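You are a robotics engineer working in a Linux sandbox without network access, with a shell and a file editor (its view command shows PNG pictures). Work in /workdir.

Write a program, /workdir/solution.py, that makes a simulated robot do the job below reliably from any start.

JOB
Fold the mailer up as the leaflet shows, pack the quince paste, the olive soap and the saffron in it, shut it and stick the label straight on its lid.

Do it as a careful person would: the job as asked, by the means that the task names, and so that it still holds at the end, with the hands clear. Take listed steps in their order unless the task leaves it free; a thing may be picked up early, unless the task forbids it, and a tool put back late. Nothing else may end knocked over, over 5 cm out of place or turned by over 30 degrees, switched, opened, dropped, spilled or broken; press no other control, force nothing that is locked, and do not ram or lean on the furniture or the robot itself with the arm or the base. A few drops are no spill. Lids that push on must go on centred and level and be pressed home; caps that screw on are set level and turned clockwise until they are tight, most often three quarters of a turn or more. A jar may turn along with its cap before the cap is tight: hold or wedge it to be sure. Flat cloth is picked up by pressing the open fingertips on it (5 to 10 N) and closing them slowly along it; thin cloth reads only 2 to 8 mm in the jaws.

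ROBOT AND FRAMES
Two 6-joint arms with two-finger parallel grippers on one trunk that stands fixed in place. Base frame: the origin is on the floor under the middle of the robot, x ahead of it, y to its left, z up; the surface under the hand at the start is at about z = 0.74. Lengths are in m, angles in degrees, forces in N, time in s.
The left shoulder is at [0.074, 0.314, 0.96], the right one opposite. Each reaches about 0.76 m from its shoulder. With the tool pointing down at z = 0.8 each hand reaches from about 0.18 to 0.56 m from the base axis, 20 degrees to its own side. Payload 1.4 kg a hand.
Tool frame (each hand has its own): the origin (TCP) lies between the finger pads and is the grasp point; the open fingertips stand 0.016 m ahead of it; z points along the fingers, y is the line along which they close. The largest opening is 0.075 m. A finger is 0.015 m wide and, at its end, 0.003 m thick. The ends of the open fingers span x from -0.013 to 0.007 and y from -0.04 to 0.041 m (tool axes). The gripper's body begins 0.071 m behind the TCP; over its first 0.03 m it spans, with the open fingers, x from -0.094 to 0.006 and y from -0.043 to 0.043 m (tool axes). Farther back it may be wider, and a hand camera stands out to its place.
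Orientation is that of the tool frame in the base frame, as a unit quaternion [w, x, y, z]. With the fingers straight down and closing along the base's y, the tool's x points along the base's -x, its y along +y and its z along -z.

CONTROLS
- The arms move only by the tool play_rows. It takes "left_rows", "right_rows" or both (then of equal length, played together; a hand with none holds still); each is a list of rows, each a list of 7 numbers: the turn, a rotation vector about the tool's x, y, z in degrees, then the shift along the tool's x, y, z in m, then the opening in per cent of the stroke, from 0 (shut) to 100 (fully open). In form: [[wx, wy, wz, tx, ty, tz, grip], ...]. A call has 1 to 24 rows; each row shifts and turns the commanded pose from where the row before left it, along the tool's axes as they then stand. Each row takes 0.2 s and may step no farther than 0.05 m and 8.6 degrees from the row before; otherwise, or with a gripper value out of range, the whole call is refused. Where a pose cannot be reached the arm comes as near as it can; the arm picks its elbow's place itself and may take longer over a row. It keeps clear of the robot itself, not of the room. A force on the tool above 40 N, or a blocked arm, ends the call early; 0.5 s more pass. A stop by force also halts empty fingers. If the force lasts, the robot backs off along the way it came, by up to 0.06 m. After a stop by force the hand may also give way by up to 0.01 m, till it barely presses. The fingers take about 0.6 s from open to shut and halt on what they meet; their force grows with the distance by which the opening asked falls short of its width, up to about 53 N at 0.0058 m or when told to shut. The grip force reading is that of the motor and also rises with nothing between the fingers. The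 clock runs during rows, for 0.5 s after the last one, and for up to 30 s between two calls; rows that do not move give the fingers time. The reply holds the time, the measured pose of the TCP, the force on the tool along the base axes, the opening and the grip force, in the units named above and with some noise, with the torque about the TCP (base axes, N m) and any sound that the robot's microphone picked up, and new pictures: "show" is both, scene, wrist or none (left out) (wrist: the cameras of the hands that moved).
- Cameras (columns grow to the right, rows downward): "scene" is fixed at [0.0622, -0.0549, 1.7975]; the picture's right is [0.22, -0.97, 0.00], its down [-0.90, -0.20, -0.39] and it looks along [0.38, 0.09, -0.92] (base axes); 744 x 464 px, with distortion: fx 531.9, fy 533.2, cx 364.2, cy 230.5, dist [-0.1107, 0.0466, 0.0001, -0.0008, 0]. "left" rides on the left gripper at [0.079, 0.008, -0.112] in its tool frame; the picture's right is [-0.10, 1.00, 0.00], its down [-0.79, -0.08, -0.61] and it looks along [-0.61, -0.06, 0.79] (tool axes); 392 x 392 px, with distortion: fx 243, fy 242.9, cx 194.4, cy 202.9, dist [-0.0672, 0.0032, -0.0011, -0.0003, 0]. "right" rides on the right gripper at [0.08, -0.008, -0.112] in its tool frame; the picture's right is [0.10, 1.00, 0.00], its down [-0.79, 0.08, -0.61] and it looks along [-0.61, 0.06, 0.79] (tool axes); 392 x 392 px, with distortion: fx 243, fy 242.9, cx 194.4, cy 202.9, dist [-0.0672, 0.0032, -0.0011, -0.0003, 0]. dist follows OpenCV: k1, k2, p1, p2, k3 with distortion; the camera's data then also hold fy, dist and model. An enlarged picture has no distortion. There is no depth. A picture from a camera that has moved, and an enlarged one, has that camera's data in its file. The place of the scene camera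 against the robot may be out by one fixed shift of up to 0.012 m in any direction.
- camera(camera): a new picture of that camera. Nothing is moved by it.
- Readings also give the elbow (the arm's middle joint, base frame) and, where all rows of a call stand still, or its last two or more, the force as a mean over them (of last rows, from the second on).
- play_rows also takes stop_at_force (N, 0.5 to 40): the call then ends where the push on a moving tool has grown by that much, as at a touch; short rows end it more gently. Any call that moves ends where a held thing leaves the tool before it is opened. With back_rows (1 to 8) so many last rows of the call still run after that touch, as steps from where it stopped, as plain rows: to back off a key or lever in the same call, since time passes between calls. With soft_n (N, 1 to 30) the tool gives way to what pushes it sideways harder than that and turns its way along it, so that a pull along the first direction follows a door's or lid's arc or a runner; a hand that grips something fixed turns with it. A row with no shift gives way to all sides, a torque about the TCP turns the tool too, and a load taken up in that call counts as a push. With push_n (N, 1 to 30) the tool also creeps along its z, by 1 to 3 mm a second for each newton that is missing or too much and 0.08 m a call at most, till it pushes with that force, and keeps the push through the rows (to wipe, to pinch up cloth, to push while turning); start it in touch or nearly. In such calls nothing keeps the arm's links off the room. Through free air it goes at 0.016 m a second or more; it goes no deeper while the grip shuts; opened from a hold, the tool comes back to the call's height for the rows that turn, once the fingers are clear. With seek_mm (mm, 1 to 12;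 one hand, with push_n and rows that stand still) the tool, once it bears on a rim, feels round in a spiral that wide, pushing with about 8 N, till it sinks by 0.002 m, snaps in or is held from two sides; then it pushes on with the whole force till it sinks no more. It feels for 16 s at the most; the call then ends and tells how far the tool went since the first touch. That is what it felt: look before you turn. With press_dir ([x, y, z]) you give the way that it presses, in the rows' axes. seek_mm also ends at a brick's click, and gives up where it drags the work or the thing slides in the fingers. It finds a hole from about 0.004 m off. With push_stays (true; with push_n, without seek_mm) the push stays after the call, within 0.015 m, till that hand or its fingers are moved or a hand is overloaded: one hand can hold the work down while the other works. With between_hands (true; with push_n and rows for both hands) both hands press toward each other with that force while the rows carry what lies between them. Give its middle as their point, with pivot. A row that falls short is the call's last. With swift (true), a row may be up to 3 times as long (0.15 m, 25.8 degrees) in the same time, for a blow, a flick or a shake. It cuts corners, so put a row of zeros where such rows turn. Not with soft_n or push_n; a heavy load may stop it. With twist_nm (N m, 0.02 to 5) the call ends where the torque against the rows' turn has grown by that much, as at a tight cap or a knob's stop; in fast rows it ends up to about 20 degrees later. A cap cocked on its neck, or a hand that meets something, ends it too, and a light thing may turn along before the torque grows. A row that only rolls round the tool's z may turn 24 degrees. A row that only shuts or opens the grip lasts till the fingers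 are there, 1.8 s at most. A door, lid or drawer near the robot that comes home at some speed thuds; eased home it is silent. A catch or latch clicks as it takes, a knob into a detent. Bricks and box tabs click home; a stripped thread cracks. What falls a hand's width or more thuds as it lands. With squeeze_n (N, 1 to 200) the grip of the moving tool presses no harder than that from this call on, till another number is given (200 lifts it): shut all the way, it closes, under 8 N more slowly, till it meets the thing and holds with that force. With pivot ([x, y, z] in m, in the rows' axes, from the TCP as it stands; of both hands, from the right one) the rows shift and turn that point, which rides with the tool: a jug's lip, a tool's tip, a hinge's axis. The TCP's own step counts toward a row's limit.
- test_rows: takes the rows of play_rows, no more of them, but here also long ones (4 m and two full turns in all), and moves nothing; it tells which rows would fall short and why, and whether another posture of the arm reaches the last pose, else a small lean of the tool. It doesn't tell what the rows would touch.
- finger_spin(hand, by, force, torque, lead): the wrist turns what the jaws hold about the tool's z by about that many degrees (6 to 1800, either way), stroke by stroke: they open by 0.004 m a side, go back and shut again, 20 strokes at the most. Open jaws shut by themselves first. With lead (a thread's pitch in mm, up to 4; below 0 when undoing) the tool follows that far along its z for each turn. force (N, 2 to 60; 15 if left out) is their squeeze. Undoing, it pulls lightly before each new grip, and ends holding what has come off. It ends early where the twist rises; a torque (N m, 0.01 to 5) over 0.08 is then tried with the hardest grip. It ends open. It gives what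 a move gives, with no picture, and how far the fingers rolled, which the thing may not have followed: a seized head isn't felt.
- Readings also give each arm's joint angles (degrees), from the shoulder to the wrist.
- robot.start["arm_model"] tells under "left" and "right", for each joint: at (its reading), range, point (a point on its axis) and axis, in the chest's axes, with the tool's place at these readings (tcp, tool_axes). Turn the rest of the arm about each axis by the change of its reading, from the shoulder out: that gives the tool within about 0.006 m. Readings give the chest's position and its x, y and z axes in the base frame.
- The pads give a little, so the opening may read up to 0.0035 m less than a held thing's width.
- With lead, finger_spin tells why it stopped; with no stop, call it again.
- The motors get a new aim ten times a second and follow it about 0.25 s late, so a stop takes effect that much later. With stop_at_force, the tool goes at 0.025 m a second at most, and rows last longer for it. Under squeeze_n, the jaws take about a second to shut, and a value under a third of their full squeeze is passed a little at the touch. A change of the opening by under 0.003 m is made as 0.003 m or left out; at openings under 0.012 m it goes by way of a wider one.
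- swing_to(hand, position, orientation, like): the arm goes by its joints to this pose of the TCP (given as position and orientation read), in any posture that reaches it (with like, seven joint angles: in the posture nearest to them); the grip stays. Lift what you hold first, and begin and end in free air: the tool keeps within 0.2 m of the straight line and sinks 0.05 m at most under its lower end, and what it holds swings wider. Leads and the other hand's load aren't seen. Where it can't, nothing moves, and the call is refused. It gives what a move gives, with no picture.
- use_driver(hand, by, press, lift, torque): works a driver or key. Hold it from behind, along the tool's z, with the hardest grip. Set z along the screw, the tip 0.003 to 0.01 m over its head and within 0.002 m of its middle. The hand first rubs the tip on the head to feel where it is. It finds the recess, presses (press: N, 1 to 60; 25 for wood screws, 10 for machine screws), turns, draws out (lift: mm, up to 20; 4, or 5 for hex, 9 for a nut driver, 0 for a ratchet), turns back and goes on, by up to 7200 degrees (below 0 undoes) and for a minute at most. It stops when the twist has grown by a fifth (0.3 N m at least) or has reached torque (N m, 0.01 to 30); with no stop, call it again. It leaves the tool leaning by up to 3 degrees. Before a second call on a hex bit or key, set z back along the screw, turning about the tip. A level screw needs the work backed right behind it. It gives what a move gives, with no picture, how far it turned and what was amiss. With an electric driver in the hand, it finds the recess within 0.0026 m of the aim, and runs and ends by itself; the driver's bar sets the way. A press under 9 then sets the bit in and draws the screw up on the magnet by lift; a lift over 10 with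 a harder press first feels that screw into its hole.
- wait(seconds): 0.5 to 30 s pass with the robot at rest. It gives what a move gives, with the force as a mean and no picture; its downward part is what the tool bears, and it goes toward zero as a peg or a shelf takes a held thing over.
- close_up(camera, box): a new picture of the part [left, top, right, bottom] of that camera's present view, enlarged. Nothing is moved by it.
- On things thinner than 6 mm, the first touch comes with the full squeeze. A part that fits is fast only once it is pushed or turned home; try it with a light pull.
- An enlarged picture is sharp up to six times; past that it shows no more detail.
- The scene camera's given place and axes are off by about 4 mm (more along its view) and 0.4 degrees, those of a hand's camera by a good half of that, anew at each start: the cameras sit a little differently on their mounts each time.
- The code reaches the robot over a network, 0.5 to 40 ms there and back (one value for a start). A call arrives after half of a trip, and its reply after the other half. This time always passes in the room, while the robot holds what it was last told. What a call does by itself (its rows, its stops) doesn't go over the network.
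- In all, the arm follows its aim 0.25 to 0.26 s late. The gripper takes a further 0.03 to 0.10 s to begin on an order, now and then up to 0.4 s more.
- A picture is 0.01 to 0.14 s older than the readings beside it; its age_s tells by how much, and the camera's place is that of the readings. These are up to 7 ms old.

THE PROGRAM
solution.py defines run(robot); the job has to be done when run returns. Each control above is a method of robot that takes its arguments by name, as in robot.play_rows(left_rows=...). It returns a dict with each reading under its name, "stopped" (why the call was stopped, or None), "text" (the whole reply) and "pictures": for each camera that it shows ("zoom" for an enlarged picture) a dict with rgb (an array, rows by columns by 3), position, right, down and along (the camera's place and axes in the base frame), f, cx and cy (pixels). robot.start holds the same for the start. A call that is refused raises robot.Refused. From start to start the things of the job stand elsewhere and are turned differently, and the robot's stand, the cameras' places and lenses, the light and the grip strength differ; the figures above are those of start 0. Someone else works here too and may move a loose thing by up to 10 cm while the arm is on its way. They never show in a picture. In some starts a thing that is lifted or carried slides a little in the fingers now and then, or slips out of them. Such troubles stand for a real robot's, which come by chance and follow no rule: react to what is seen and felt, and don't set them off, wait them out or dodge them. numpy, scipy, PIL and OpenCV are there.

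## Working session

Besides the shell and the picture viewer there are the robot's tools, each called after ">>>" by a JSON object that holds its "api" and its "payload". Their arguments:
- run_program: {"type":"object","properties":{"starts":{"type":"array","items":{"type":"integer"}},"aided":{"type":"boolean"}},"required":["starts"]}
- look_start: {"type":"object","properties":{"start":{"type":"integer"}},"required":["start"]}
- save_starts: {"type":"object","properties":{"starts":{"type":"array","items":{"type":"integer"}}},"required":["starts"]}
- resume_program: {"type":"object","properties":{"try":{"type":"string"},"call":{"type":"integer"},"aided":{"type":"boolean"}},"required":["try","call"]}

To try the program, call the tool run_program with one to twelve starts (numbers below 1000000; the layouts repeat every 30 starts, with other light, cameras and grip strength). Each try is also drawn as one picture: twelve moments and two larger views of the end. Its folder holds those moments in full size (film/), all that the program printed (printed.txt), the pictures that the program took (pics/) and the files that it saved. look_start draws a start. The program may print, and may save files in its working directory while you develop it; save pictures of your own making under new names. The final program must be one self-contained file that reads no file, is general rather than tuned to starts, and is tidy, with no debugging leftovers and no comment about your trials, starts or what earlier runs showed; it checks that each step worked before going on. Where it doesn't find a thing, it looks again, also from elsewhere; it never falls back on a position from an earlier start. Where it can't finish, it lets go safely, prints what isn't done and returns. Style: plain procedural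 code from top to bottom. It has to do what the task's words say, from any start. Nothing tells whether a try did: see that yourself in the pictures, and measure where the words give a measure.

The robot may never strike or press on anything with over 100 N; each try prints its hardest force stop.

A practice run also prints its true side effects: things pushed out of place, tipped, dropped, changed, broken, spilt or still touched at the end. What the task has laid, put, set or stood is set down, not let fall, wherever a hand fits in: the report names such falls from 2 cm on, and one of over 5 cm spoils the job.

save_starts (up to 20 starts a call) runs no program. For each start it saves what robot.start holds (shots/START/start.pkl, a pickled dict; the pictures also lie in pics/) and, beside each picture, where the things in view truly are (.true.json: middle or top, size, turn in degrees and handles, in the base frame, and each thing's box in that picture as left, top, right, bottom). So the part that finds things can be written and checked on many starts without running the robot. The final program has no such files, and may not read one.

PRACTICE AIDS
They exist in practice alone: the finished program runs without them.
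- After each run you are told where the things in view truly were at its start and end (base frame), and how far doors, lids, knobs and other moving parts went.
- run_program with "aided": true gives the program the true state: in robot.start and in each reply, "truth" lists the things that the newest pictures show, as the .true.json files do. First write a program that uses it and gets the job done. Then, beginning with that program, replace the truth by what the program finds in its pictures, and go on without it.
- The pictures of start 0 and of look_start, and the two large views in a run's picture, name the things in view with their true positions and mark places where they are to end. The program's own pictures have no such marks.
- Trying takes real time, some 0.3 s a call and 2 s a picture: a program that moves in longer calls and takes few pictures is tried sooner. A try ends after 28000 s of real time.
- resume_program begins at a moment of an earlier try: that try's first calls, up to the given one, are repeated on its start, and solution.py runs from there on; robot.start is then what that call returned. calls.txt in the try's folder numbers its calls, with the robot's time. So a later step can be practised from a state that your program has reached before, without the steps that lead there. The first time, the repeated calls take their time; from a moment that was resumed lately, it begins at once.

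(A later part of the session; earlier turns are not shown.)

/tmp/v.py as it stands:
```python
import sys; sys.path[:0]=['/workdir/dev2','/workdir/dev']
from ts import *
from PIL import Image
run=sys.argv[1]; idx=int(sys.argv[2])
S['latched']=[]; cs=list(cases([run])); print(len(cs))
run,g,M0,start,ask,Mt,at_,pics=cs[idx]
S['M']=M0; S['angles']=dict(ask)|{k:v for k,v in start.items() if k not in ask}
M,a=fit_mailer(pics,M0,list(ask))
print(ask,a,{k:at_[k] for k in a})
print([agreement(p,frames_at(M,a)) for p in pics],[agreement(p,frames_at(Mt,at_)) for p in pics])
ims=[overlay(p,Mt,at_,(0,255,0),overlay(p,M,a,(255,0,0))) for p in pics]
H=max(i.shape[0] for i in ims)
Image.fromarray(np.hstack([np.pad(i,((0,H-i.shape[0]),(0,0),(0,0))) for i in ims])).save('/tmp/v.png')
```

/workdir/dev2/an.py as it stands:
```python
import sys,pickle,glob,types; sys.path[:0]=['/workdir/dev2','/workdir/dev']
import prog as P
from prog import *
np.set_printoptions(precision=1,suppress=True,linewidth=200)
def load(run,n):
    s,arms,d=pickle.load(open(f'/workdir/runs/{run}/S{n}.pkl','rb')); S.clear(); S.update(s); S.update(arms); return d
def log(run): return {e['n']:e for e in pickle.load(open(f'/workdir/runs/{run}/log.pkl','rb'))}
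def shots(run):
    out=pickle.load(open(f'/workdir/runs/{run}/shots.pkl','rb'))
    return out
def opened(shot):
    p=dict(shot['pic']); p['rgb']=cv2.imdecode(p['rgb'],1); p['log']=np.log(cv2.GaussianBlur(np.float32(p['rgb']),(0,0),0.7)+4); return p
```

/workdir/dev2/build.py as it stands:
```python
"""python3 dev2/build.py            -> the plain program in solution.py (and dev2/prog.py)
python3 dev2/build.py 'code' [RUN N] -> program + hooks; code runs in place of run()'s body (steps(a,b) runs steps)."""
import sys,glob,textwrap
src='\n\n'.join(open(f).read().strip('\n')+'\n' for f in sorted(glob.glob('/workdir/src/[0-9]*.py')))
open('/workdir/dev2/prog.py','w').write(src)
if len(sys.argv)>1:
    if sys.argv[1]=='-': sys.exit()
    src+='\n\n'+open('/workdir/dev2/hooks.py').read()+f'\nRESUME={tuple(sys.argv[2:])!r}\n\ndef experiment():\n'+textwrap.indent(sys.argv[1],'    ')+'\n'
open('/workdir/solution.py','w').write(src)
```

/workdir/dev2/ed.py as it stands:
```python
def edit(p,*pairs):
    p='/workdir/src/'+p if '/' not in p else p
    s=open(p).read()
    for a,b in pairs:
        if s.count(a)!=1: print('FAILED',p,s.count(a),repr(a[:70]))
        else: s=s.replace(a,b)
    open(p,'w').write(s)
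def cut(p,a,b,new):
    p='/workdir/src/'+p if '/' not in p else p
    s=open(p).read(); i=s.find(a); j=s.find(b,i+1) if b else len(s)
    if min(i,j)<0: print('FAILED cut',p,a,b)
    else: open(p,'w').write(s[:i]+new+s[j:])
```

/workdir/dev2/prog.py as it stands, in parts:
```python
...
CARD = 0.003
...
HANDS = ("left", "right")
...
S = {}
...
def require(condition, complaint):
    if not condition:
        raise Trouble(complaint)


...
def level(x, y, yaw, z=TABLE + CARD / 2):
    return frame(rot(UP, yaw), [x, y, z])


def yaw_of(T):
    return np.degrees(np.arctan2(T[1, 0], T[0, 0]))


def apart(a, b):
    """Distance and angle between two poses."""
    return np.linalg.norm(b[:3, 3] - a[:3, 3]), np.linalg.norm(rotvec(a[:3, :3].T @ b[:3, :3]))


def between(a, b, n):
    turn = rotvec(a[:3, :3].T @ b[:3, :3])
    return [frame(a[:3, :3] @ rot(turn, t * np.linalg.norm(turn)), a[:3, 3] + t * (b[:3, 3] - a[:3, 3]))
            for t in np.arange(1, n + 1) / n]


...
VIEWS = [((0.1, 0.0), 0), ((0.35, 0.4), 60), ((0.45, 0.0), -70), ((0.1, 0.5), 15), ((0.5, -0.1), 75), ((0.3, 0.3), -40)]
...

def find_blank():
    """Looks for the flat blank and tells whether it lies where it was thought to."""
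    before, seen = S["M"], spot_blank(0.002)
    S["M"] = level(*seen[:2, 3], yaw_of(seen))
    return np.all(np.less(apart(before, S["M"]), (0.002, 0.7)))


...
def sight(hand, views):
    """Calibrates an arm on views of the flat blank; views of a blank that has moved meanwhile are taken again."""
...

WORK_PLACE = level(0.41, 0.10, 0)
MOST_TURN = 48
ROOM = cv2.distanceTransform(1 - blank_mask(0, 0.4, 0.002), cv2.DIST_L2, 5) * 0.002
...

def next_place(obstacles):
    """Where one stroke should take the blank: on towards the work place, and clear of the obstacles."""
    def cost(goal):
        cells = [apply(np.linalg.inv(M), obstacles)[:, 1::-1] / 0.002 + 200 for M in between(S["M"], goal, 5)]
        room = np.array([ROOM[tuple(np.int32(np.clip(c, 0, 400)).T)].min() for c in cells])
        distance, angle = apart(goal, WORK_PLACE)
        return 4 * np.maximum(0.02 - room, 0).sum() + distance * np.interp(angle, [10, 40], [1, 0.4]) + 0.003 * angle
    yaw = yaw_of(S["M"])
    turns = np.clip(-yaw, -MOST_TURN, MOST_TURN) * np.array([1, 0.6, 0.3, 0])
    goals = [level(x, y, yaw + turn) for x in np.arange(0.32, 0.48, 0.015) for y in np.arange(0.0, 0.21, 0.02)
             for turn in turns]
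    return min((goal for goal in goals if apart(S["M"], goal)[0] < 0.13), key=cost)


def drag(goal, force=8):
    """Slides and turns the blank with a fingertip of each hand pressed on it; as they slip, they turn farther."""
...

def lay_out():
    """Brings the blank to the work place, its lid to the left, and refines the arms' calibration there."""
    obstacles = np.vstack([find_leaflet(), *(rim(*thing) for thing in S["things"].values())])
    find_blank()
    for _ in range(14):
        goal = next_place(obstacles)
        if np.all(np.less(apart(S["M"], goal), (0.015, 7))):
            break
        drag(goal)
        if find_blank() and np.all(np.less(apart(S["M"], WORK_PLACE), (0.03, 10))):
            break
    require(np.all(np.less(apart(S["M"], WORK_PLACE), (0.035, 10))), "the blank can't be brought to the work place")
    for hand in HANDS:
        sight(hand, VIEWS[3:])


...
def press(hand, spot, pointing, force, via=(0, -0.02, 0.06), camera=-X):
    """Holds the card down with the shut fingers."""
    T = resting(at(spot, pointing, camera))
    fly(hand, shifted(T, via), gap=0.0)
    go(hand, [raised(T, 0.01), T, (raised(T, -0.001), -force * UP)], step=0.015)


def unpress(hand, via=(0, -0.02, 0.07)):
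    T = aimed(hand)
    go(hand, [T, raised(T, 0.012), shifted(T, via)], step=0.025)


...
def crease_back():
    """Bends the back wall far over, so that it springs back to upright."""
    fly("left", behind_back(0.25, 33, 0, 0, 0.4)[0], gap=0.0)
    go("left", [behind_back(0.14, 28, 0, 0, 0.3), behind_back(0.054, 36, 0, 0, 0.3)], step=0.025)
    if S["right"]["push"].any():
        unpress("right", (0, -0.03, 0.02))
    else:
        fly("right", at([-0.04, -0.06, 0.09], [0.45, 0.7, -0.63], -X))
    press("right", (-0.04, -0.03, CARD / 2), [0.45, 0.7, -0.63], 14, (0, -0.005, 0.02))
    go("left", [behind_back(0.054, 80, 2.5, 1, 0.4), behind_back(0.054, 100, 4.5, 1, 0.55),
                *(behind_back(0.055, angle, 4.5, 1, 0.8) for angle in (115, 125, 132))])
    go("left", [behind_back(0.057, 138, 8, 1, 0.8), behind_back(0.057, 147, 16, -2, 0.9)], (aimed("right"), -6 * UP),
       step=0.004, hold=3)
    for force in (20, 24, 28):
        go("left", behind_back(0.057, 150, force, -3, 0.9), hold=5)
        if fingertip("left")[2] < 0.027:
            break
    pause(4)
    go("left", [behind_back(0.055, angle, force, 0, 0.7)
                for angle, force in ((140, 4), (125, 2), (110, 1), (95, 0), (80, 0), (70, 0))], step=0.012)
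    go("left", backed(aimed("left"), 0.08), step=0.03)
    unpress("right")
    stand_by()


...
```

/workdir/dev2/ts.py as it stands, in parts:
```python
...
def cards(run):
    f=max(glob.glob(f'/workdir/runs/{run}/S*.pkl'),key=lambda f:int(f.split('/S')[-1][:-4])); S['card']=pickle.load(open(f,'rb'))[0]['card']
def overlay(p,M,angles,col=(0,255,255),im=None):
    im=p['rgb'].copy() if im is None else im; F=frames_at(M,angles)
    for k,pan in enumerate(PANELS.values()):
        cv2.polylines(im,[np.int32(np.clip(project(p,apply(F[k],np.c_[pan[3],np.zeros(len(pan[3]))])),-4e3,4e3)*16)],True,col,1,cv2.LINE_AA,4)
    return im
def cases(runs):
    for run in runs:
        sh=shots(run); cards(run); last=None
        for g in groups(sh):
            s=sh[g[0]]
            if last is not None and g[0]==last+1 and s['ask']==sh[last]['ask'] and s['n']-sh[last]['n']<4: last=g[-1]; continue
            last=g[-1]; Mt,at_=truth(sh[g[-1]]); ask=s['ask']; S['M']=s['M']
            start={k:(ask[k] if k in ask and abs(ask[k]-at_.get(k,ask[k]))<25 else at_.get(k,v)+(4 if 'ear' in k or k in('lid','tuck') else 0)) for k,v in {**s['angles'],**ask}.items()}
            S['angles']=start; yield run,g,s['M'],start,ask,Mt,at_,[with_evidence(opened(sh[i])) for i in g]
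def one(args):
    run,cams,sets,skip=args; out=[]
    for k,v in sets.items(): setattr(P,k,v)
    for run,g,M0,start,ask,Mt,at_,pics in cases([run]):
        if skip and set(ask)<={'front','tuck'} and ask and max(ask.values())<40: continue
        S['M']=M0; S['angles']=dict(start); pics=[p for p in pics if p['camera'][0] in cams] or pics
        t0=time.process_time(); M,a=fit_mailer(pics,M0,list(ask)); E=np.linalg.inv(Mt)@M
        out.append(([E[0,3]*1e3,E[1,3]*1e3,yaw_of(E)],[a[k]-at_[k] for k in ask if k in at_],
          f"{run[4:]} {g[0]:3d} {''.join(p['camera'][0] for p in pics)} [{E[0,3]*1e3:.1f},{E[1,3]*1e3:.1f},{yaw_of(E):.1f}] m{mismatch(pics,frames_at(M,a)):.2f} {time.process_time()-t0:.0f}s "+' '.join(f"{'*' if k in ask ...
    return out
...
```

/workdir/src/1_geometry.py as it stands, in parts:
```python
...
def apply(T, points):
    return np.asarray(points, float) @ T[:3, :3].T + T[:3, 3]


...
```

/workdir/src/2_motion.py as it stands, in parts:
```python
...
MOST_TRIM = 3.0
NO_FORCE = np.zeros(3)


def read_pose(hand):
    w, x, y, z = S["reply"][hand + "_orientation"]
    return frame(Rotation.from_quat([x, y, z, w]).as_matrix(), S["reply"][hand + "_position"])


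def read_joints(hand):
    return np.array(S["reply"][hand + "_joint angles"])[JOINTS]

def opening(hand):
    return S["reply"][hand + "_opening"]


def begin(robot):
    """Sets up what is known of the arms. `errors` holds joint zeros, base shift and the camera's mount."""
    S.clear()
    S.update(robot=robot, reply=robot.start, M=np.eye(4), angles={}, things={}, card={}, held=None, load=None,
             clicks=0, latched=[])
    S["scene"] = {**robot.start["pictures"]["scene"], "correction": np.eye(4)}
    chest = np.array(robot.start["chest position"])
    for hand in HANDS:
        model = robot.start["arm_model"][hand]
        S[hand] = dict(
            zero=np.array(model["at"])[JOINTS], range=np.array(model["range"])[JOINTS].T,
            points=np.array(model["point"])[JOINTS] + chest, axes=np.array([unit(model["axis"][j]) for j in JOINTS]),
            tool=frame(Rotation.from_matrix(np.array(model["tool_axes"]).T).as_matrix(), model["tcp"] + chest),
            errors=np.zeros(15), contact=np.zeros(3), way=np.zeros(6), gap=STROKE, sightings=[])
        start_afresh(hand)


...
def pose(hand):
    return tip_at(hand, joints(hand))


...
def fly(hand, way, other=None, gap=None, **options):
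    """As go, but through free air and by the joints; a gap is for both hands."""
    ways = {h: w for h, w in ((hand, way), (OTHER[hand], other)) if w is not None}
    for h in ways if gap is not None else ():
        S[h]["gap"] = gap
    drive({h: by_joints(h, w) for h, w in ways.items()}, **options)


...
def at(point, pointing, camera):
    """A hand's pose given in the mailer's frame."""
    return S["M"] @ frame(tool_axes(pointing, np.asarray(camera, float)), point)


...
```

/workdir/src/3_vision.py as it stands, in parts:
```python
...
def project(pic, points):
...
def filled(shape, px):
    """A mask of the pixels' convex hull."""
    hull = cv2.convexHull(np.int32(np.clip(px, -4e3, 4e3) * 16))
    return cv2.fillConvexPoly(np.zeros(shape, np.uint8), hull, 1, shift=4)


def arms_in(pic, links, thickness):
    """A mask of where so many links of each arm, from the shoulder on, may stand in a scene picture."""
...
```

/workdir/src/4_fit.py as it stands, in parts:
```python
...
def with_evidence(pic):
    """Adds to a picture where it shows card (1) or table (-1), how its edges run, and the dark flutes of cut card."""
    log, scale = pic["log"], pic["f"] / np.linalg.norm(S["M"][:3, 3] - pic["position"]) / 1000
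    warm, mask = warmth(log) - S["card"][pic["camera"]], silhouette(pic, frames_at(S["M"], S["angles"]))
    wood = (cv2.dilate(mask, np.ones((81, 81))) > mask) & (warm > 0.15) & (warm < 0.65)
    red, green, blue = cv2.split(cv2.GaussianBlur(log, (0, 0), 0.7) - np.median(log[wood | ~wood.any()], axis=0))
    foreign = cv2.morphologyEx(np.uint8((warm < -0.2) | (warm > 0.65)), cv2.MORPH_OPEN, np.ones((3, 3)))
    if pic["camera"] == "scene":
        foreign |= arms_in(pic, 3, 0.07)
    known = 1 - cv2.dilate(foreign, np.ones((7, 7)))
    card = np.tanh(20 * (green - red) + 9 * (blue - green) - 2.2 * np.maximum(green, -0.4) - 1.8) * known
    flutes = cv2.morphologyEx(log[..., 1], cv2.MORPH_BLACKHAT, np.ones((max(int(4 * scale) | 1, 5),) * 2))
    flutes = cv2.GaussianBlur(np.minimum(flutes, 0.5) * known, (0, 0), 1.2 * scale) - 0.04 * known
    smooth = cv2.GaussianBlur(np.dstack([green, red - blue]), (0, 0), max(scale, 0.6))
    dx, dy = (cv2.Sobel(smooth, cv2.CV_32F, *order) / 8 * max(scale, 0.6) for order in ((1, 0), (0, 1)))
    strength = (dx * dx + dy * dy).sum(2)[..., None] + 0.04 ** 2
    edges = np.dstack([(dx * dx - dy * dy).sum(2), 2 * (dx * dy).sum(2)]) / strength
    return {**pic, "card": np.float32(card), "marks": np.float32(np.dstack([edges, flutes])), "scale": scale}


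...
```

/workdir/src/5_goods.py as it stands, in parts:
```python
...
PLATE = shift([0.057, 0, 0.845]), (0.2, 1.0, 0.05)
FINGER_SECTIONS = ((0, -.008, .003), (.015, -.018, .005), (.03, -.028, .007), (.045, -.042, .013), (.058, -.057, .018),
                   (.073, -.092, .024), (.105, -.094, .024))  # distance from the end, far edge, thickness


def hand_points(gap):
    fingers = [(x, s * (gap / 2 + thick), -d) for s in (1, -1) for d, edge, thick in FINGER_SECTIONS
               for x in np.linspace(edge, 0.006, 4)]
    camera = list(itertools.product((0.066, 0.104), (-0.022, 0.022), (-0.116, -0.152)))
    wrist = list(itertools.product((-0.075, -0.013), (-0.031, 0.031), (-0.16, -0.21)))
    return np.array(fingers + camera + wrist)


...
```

View /tmp/v.png

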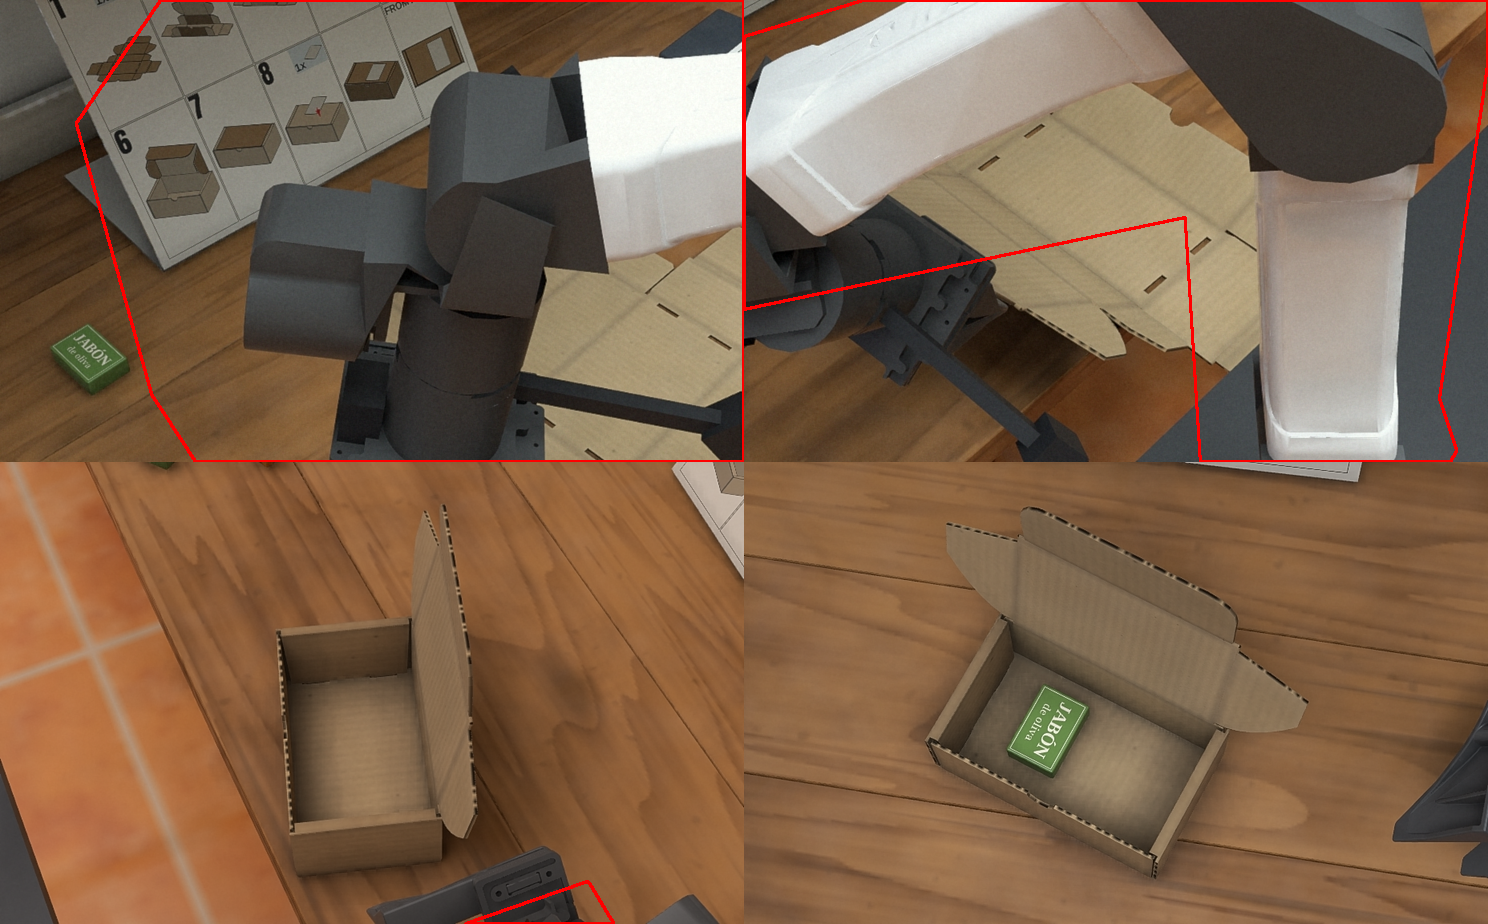

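```bash
cd /workdir; sed -i 's/arms_in(pic, 3, 0.07)/arms_in(pic, 3, 0.06)/' src/4_fit.py; python3 dev2/build.py -; python3 - <<'EOF'
import re
p='/workdir/dev2/ts.py'; s=open(p).read()
s=s.replace("""S['card']=pickle.load(open(f,'rb'))[0]['card']""","""t=pickle.load(open(f,'rb')); S['card']=t[0]['card']; S.update(t[1]); S['latched']=[]""")
s=s.replace("""            S['angles']=start; yield""","""            P.joints=lambda h,q=sh[g[-1]]['q']:q[h]; S['latched']=[h for h in HANDS if start.get(h+' inner',0)>90 and s['angles'].get(h+' top')==80]
            S['angles']=start; yield""")
s=s.replace("    for k,v in sets.items(): setattr(P,k,v)","    for k,v in sets.items(): setattr(P,k,v)\n    if sets.get('NOMASK'): P.arms_in=lambda *a:0")
open(p,'w').write(s)
EOF
(time python3 dev2/ts.py lrs 1.3 '103_start64' '103_start7[237]') 2>&1 | cut -c1-150 | tail -22;  SET='dict(NOMASK=1)' python3 dev2/ts.py lrs 1.3 '103_start64' '103_start7[237]' | cut -c1-150 | tail -22
```

```text
start64  59 lrs [-5.7,-1.1,-1.3] m0.02 5s *ba26/38 *li20/-0 *fr19/23 *tu35/16
start64  63 lrs [-3.6,0.8,0.1] m0.01 5s *ba27/38 *li19/-0 *fr19/23 *tu34/16
start77 153 ls [-1.5,-0.9,0.2] m0.01 3s *LBE-29/-39 *LFE-12/-13
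124 mean [-0.3 -0.8  0. ] rms [1.3 1.5 0.4] angles med/90/max [ 2.3  7.7 20.2]

real	4m26.680s
user	7m30.860s
sys	0m0.857s
start64  59 lrs [-7.7,-0.9,-1.5] m0.01 5s *ba27/38 *li18/-0 *fr20/23 *tu33/16
start64  63 lrs [-3.8,-0.0,-0.2] m0.01 5s *ba27/38 *li19/-0 *fr21/23 *tu34/16
124 mean [-0.4 -0.8  0. ] rms [1.4 1.5 0.5] angles med/90/max [ 2.2  7.7 19.3]
```

```bash
cd /workdir; cat >> /tmp/v.py <<'EOF'
ev=[overlay(p,Mt,at_,(0,255,0),overlay(p,M,a,(255,0,0),np.uint8(np.dstack([p['card']*127+128]*3)).copy())) for p in pics[:2]]
Image.fromarray(np.hstack([cv2.resize(e,None,fx=1.6,fy=1.6) for e in ev])).save('/tmp/v.png')
EOF
python3 /tmp/v.py 103_start64 2 | tail -1
```

```text
[np.float64(52252.59812854102), np.float64(83015.70172596068), np.float64(17340.493620696925)] [np.float64(47841.13597331608), np.float64(79275.04673121015), np.float64(18627.61669657073)]
```

View /tmp/v.png

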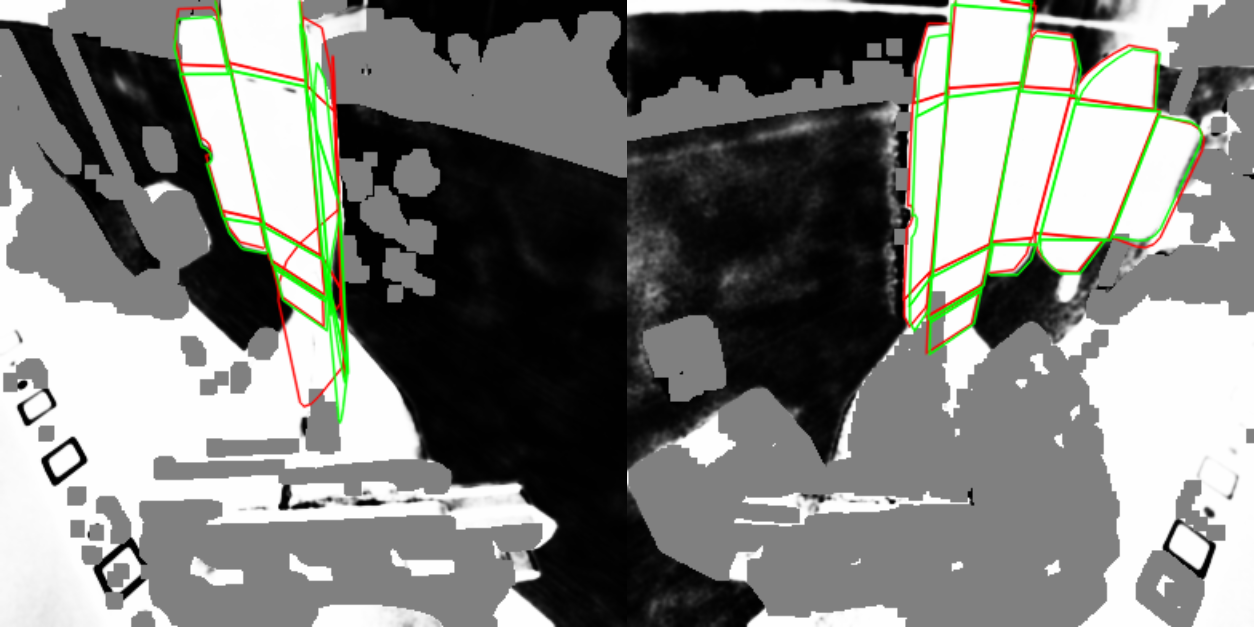

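```bash
cd /workdir; cat > /tmp/e.py <<'EOF'
import sys; sys.path.insert(0,'/workdir/dev2')
from ed import edit
edit('5_goods.py',
("""FINGER_SECTIONS = ((0, -.008, .003), (.015, -.018, .005), (.03, -.028, .007), (.045, -.042, .013), (.058, -.057, .018),
                   (.073, -.092, .024), (.105, -.094, .024))  # distance from the end, far edge, thickness


def hand_points(gap):
    fingers = [(x, s * (gap / 2 + thick), -d) for s in (1, -1) for d, edge, thick in FINGER_SECTIONS
               for x in np.linspace(edge, 0.006, 4)]
""","""

def hand_points(gap):
"""),
("np.array(fingers + camera + wrist)","np.array(finger_points(gap) + camera + wrist)"))
edit('1_geometry.py',
("""NO_FORCE = np.zeros(3)

""","""NO_FORCE = np.zeros(3)
FINGER_SECTIONS = ((0, -.008, .003), (.015, -.018, .005), (.03, -.028, .007), (.045, -.042, .013), (.058, -.057, .018),
                   (.073, -.092, .024), (.105, -.094, .024))  # distance from the end, far edge, thickness


def finger_points(gap):
    return [(x, s * (gap / 2 + thick), -d) for s in (1, -1) for d, edge, thick in FINGER_SECTIONS
            for x in np.linspace(edge, 0.006, 4)]

"""))
edit('4_fit.py',
("""    if pic["camera"] == "scene":
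        foreign |= arms_in(pic, 3, 0.06)
""","""    if (hand := pic["camera"]) in HANDS:
        foreign |= filled(foreign.shape, project(pic, apply(pose(hand), finger_points(opening(hand)))))
    else:
        foreign |= arms_in(pic, 3, 0.06)
"""))
EOF
grep -n "NO_FORCE = " src/*.py; python3 /tmp/e.py
```

```text
src/2_motion.py:13:NO_FORCE = np.zeros(3)
FAILED /workdir/src/1_geometry.py 0 'NO_FORCE = np.zeros(3)\n\n'
```

```bash
cd /workdir; cat dev2/ed.py | head -20; grep -c FINGER_SECTIONS src/5_goods.py src/4_fit.py; grep -c finger_points src/4_fit.py
```

```text
def edit(p,*pairs):
    p='/workdir/src/'+p if '/' not in p else p
    s=open(p).read()
    for a,b in pairs:
        if s.count(a)!=1: print('FAILED',p,s.count(a),repr(a[:70]))
        else: s=s.replace(a,b)
    open(p,'w').write(s)
def cut(p,a,b,new):
    p='/workdir/src/'+p if '/' not in p else p
    s=open(p).read(); i=s.find(a); j=s.find(b,i+1) if b else len(s)
    if min(i,j)<0: print('FAILED cut',p,a,b)
    else: open(p,'w').write(s[:i]+new+s[j:])
src/5_goods.py:0
src/4_fit.py:0
1
```

```bash
cd /workdir; cat > /tmp/e.py <<'EOF'
import sys; sys.path.insert(0,'/workdir/dev2')
from ed import edit,cut
edit('2_motion.py',
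("""NO_FORCE = np.zeros(3)

""","""NO_FORCE = np.zeros(3)
FINGER_SECTIONS = ((0, -.008, .003), (.015, -.018, .005), (.03, -.028, .007), (.045, -.042, .013), (.058, -.057, .018),
                   (.073, -.092, .024), (.105, -.094, .024))  # distance from the end, far edge, thickness


def finger_points(gap):
    return [(x, s * (gap / 2 + thick), -d) for s in (1, -1) for d, edge, thick in FINGER_SECTIONS
            for x in np.linspace(edge, 0.006, 4)]

"""))
cut('6_fold.py','def next_place(obstacles):','    yaw = yaw_of(S["M"])','''def room_round(M, obstacles):
    """How near the flat blank at M comes to the obstacles."""
    cells = apply(np.linalg.inv(M), obstacles)[:, 1::-1] / 0.002 + 200
    return ROOM[tuple(np.int32(np.clip(cells, 0, 400)).T)].min()


def next_place(home, obstacles):
    """Where one stroke should take the blank: on towards home, and clear of the obstacles."""
    def cost(goal):
        lack = sum(max(margin - room_round(M, obstacles), 0) for M in between(S["M"], goal, 5))
        distance, angle = apart(goal, home)
        return 4 * lack + distance * np.interp(angle, [10, 40], [1, 0.4]) + 0.003 * angle
    margin = np.clip(room_round(home, obstacles) - 0.002, 0.002, 0.02)
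''')
cut('6_fold.py','''    find_blank()
    for _ in range(14):''','    for hand in HANDS:\n        sight(hand, VIEWS[3:])','''    home = min(WORK_PLACES, key=lambda M: apart(M, WORK_PLACES[0])[0] - 4 * min(room_round(M, obstacles), 0.014))
    find_blank()
    for _ in range(14):
        goal = next_place(home, obstacles)
        if lies_near(home, 0.015, 7) or lies_near(goal, 0.015, 7):
            break
        drag(goal)
        if find_blank() and lies_near(home, 0.03, 10):
            break
    require(lies_near(home, 0.03, 10), "the blank can't be brought to the work place")
''')
edit('6_fold.py',
("WORK_PLACE = level(0.41, 0.10, 0)\n","WORK_PLACES = [level(x, y, 0) for x in (0.41, 0.395) for y in (0.10, 0.08, 0.12)]\n"),
("def lay_out():","""def lies_near(M, distance, angle):
    return np.all(np.less(apart(S["M"], M), (distance, angle)))


def lay_out():"""),
("""    if S["right"]["push"].any():
        unpress("right", (0, -0.03, 0.02))
    else:
        fly("right", at([-0.04, -0.06, 0.09], [0.45, 0.7, -0.63], -X))
    press("right", (-0.04, -0.03, CARD / 2), [0.45, 0.7, -0.63], 14, (0, -0.005, 0.02))
""","""    x = clear_of_body("right", -0.04)
    if S["right"]["push"].any():
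        unpress("right", (0, -0.03, 0.02))
    else:
        fly("right", at([x, -0.06, 0.09], [0.45, 0.7, -0.63], -X))
    press("right", (x, -0.03, CARD / 2), [0.45, 0.7, -0.63], 14, (0, -0.005, 0.02))
"""),
("def unpress(hand","""def clear_of_body(hand, x):
    \"\"\"This place across the blank, or one farther out if the blank lies so near that the arm would meet the robot.\"\"\"
    return x + np.clip(0.395 + S[hand]["errors"][6] - S["M"][0, 3], 0, 0.04)


def unpress(hand"""))
EOF
python3 /tmp/e.py; grep -n "WORK_PLACE\b" src/*.py dev2/*.py | grep -v prog.py; python3 dev2/build.py 'steps(4,8,cheat=False)' 103_start64 200; python3 /tmp/unused.py; python3 dev2/fake.py "[7,67,4,13]" 1 3 0; python3 /tmp/v.py 103_start64 2 2>&1 | tail -3
```

```text
unused run
undefined set()
7  21 84 calls 34 views [3, 3, 3, 3] drags 4 [('quince paste', ('left', 0, 5), [0.38, 0.49])] cpu 1
67  21 84 calls 34 views [3, 3, 3, 3] drags 4 [('quince paste', ('left', 0, 5), [0.38, 0.49])] cpu 1
4  4 52 calls 16 views [3, 3, 3, 3] drags 3 None cpu 1
13  25 94 calls 35 views [3, 3, 3, 3] drags 4 [('olive soap', ('left', 0, 20), [0.5, 0.49])] cpu 1
    return S["reply"][hand + "_opening"]
           ~^^^^^^^^^
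KeyError: 'reply'
```

```bash
cd /workdir; sed -i "s/P.joints=lambda h,q=sh\[g\[-1\]\]\['q'\]:q\[h\];/P.joints=lambda h,q=sh[g[-1]]['q']:q[h]; P.opening=lambda h,q=sh[g[-1]]['gap']:q[h];/" dev2/ts.py; python3 dev2/ts.py lrs 1.3 '103_start64' '103_start7[237]' | cut -c1-150 | tail
```

```text
start64  59 lrs [-7.5,-1.8,-1.7] m0.01 5s *ba27/38 *li19/-0 *fr19/23 *tu5/16
start64  63 lrs [-4.0,0.6,-0.1] m0.01 5s *ba27/38 *li18/-0 *fr20/23 *tu2/16
start73 185 lrs [-1.5,-1.6,0.1] m0.01 4s *li-12/-10 *tu27/15
start77 153 ls [-1.6,-1.1,0.1] m0.01 3s *LBE-29/-39 *LFE-12/-13
124 mean [-0.3 -0.7  0.1] rms [1.4 1.5 0.4] angles med/90/max [ 2.   8.6 19.3]
```

>>> {"api": "resume_program", "payload": {"try": "103_start64", "call": 200, "aided": true}}

```text
start 64: the program ran to its end; ended at 499 s after 279 calls; force stops 0; side effects: parcel front is still touched; picture: runs/104_start64/film.png
truly, at the start (base frame, m): mailer middle [0.353, 0.155, 0.741], turned -87.0 degrees; quince paste middle [0.457, 0.592, 0.749], turned 134.0 degrees; mailer inside top [0.357, 0.155, 0.743], turned -87.0 degrees; olive soap middle [0.686, 0.49, 0.749], turned -177.0 degrees; saffron middle [0.422, -0.214, 0.748], turned -7.0 degrees; label middle [0.507, -0.228, 0.815], turned -84.0 degrees; mailer right front ear middle [0.275, 0.036, 0.741], turned to -0.0 degrees (shut 90.0, open 0.0); mailer right wall top middle [0.362, -0.007, 0.741], turned to 0.0 degrees (shut 90.0, open 0.0); mailer right inner wall middle [0.365, -0.042, 0.741], turned to 0.0 degrees (shut 90.0, open 0.0); mailer right outer wall middle [0.36, 0.029, 0.741], turned to -0.0 degrees (shut 90.0, open 0.0); mailer front wall middle [0.267, 0.15, 0.741], turned to -0.0 degrees (shut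 90.0, open 0.0); mailer right back ear middle [0.445, 0.047, 0.741], turned to 0.0 degrees (shut 90.0, open 0.0); mailer left front ear middle [0.261, 0.264, 0.741], turned to -0.0 degrees (shut 90.0, open 0.0); mailer left outer wall middle [0.345, 0.281, 0.741], turned to -0.0 degrees (shut 90.0, open 0.0); mailer left wall top middle [0.343, 0.317, 0.741], turned to 0.0 degrees (shut 90.0, open 0.0); mailer left inner wall middle [0.341, 0.352, 0.741], turned to 0.0 degrees (shut 90.0, open 0.0)
truly, at the end (base frame, m): mailer middle [0.41, 0.135, 0.742], turned -98.0 degrees; quince paste middle [0.457, 0.592, 0.749], turned 134.0 degrees; olive soap middle [0.686, 0.49, 0.749], turned -177.0 degrees; saffron middle [0.422, -0.214, 0.748], turned -7.0 degrees; label middle [0.507, -0.228, 0.815], turned -84.0 degrees; mailer left front ear middle [0.364, 0.256, 0.772], turned to -17.4 degrees (shut 90.0, open 0.0); mailer front wall middle [0.355, 0.143, 0.774], turned to 87.9 degrees (shut 90.0, open 0.0); mailer left outer wall middle [0.428, 0.26, 0.742], turned to 0.6 degrees (shut 90.0, open 0.0); mailer left wall top middle [0.433, 0.296, 0.742], turned to 1.2 degrees (shut 90.0, open 0.0); mailer back wall middle [0.465, 0.128, 0.774], turned to 87.8 degrees (shut 90.0, open 0.0); mailer left back ear middle [0.494, 0.233, 0.772], turned to -36.6 degrees (shut 90.0, open 0.0); mailer left lid wing middle [0.493, 0.23, 0.857], turned to 0.2 degrees (shut 90.0, open 0.0); mailer left inner wall middle [0.438, 0.33, 0.744], turned to 1.3 degrees (shut 90.0, open 0.0); mailer lid middle [0.478, 0.126, 0.857], turned to -11.5 degrees (shut 90.0, open 0.0); mailer right front ear middle [0.366, 0.051, 0.773], turned to 89.5 degrees (shut 90.0, open 0.0);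 mailer right inner wall middle [0.398, 0.05, 0.775], turned to 95.6 degrees (shut 90.0, open 0.0)
truly, parts that move: mailer right front ear turns from 90 (shut) to 0 (open) degrees: -0 at the start, -39.8 to 142.1 on the way, 89.5 at the end; mailer right wall top turns from 90 (shut) to 0 (open) degrees: 0 at the start, 0 to 99.4 on the way, 83.7 at the end; mailer right inner wall turns from 90 (shut) to 0 (open) degrees: 0 at the start, 0 to 110.1 on the way, 95.6 at the end; mailer right outer wall turns from 90 (shut) to 0 (open) degrees: -0 at the start, -0 to 90.4 on the way, 89.6 at the end; mailer front wall turns from 90 (shut) to 0 (open) degrees: -0 at the start, -0 to 150.2 on the way, 87.9 at the end; mailer right back ear turns from 90 (shut) to 0 (open) degrees: 0 at the start, -68.9 to 151.1 on the way, 89.5 at the end; mailer left front ear turns from 90 (shut) to 0 (open) degrees: -0 at the start, -39.8 to -0 on the way, -17.4 at the end; mailer left outer wall turns from 90 (shut) to 0 (open) degrees: -0 at the start, -0.5 to 9.9 on the way, 0.6 at the end
```

```bash
cd /workdir && wc -l src/*.py && ls runs | tail -20
```

```text
  205 src/1_geometry.py
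  340 src/2_motion.py
  414 src/3_vision.py
  158 src/4_fit.py
  232 src/5_goods.py
  462 src/6_fold.py
  261 src/7_close.py
   70 src/8_run.py
 2142 total
102_start45
102_start46
102_start49
102_start53
102_start55
102_start56
102_start58
103_start61
103_start64
103_start65
103_start66
103_start67
103_start69
103_start72
103_start73
103_start74
103_start77
103_start78
103_start79
104_start64
```

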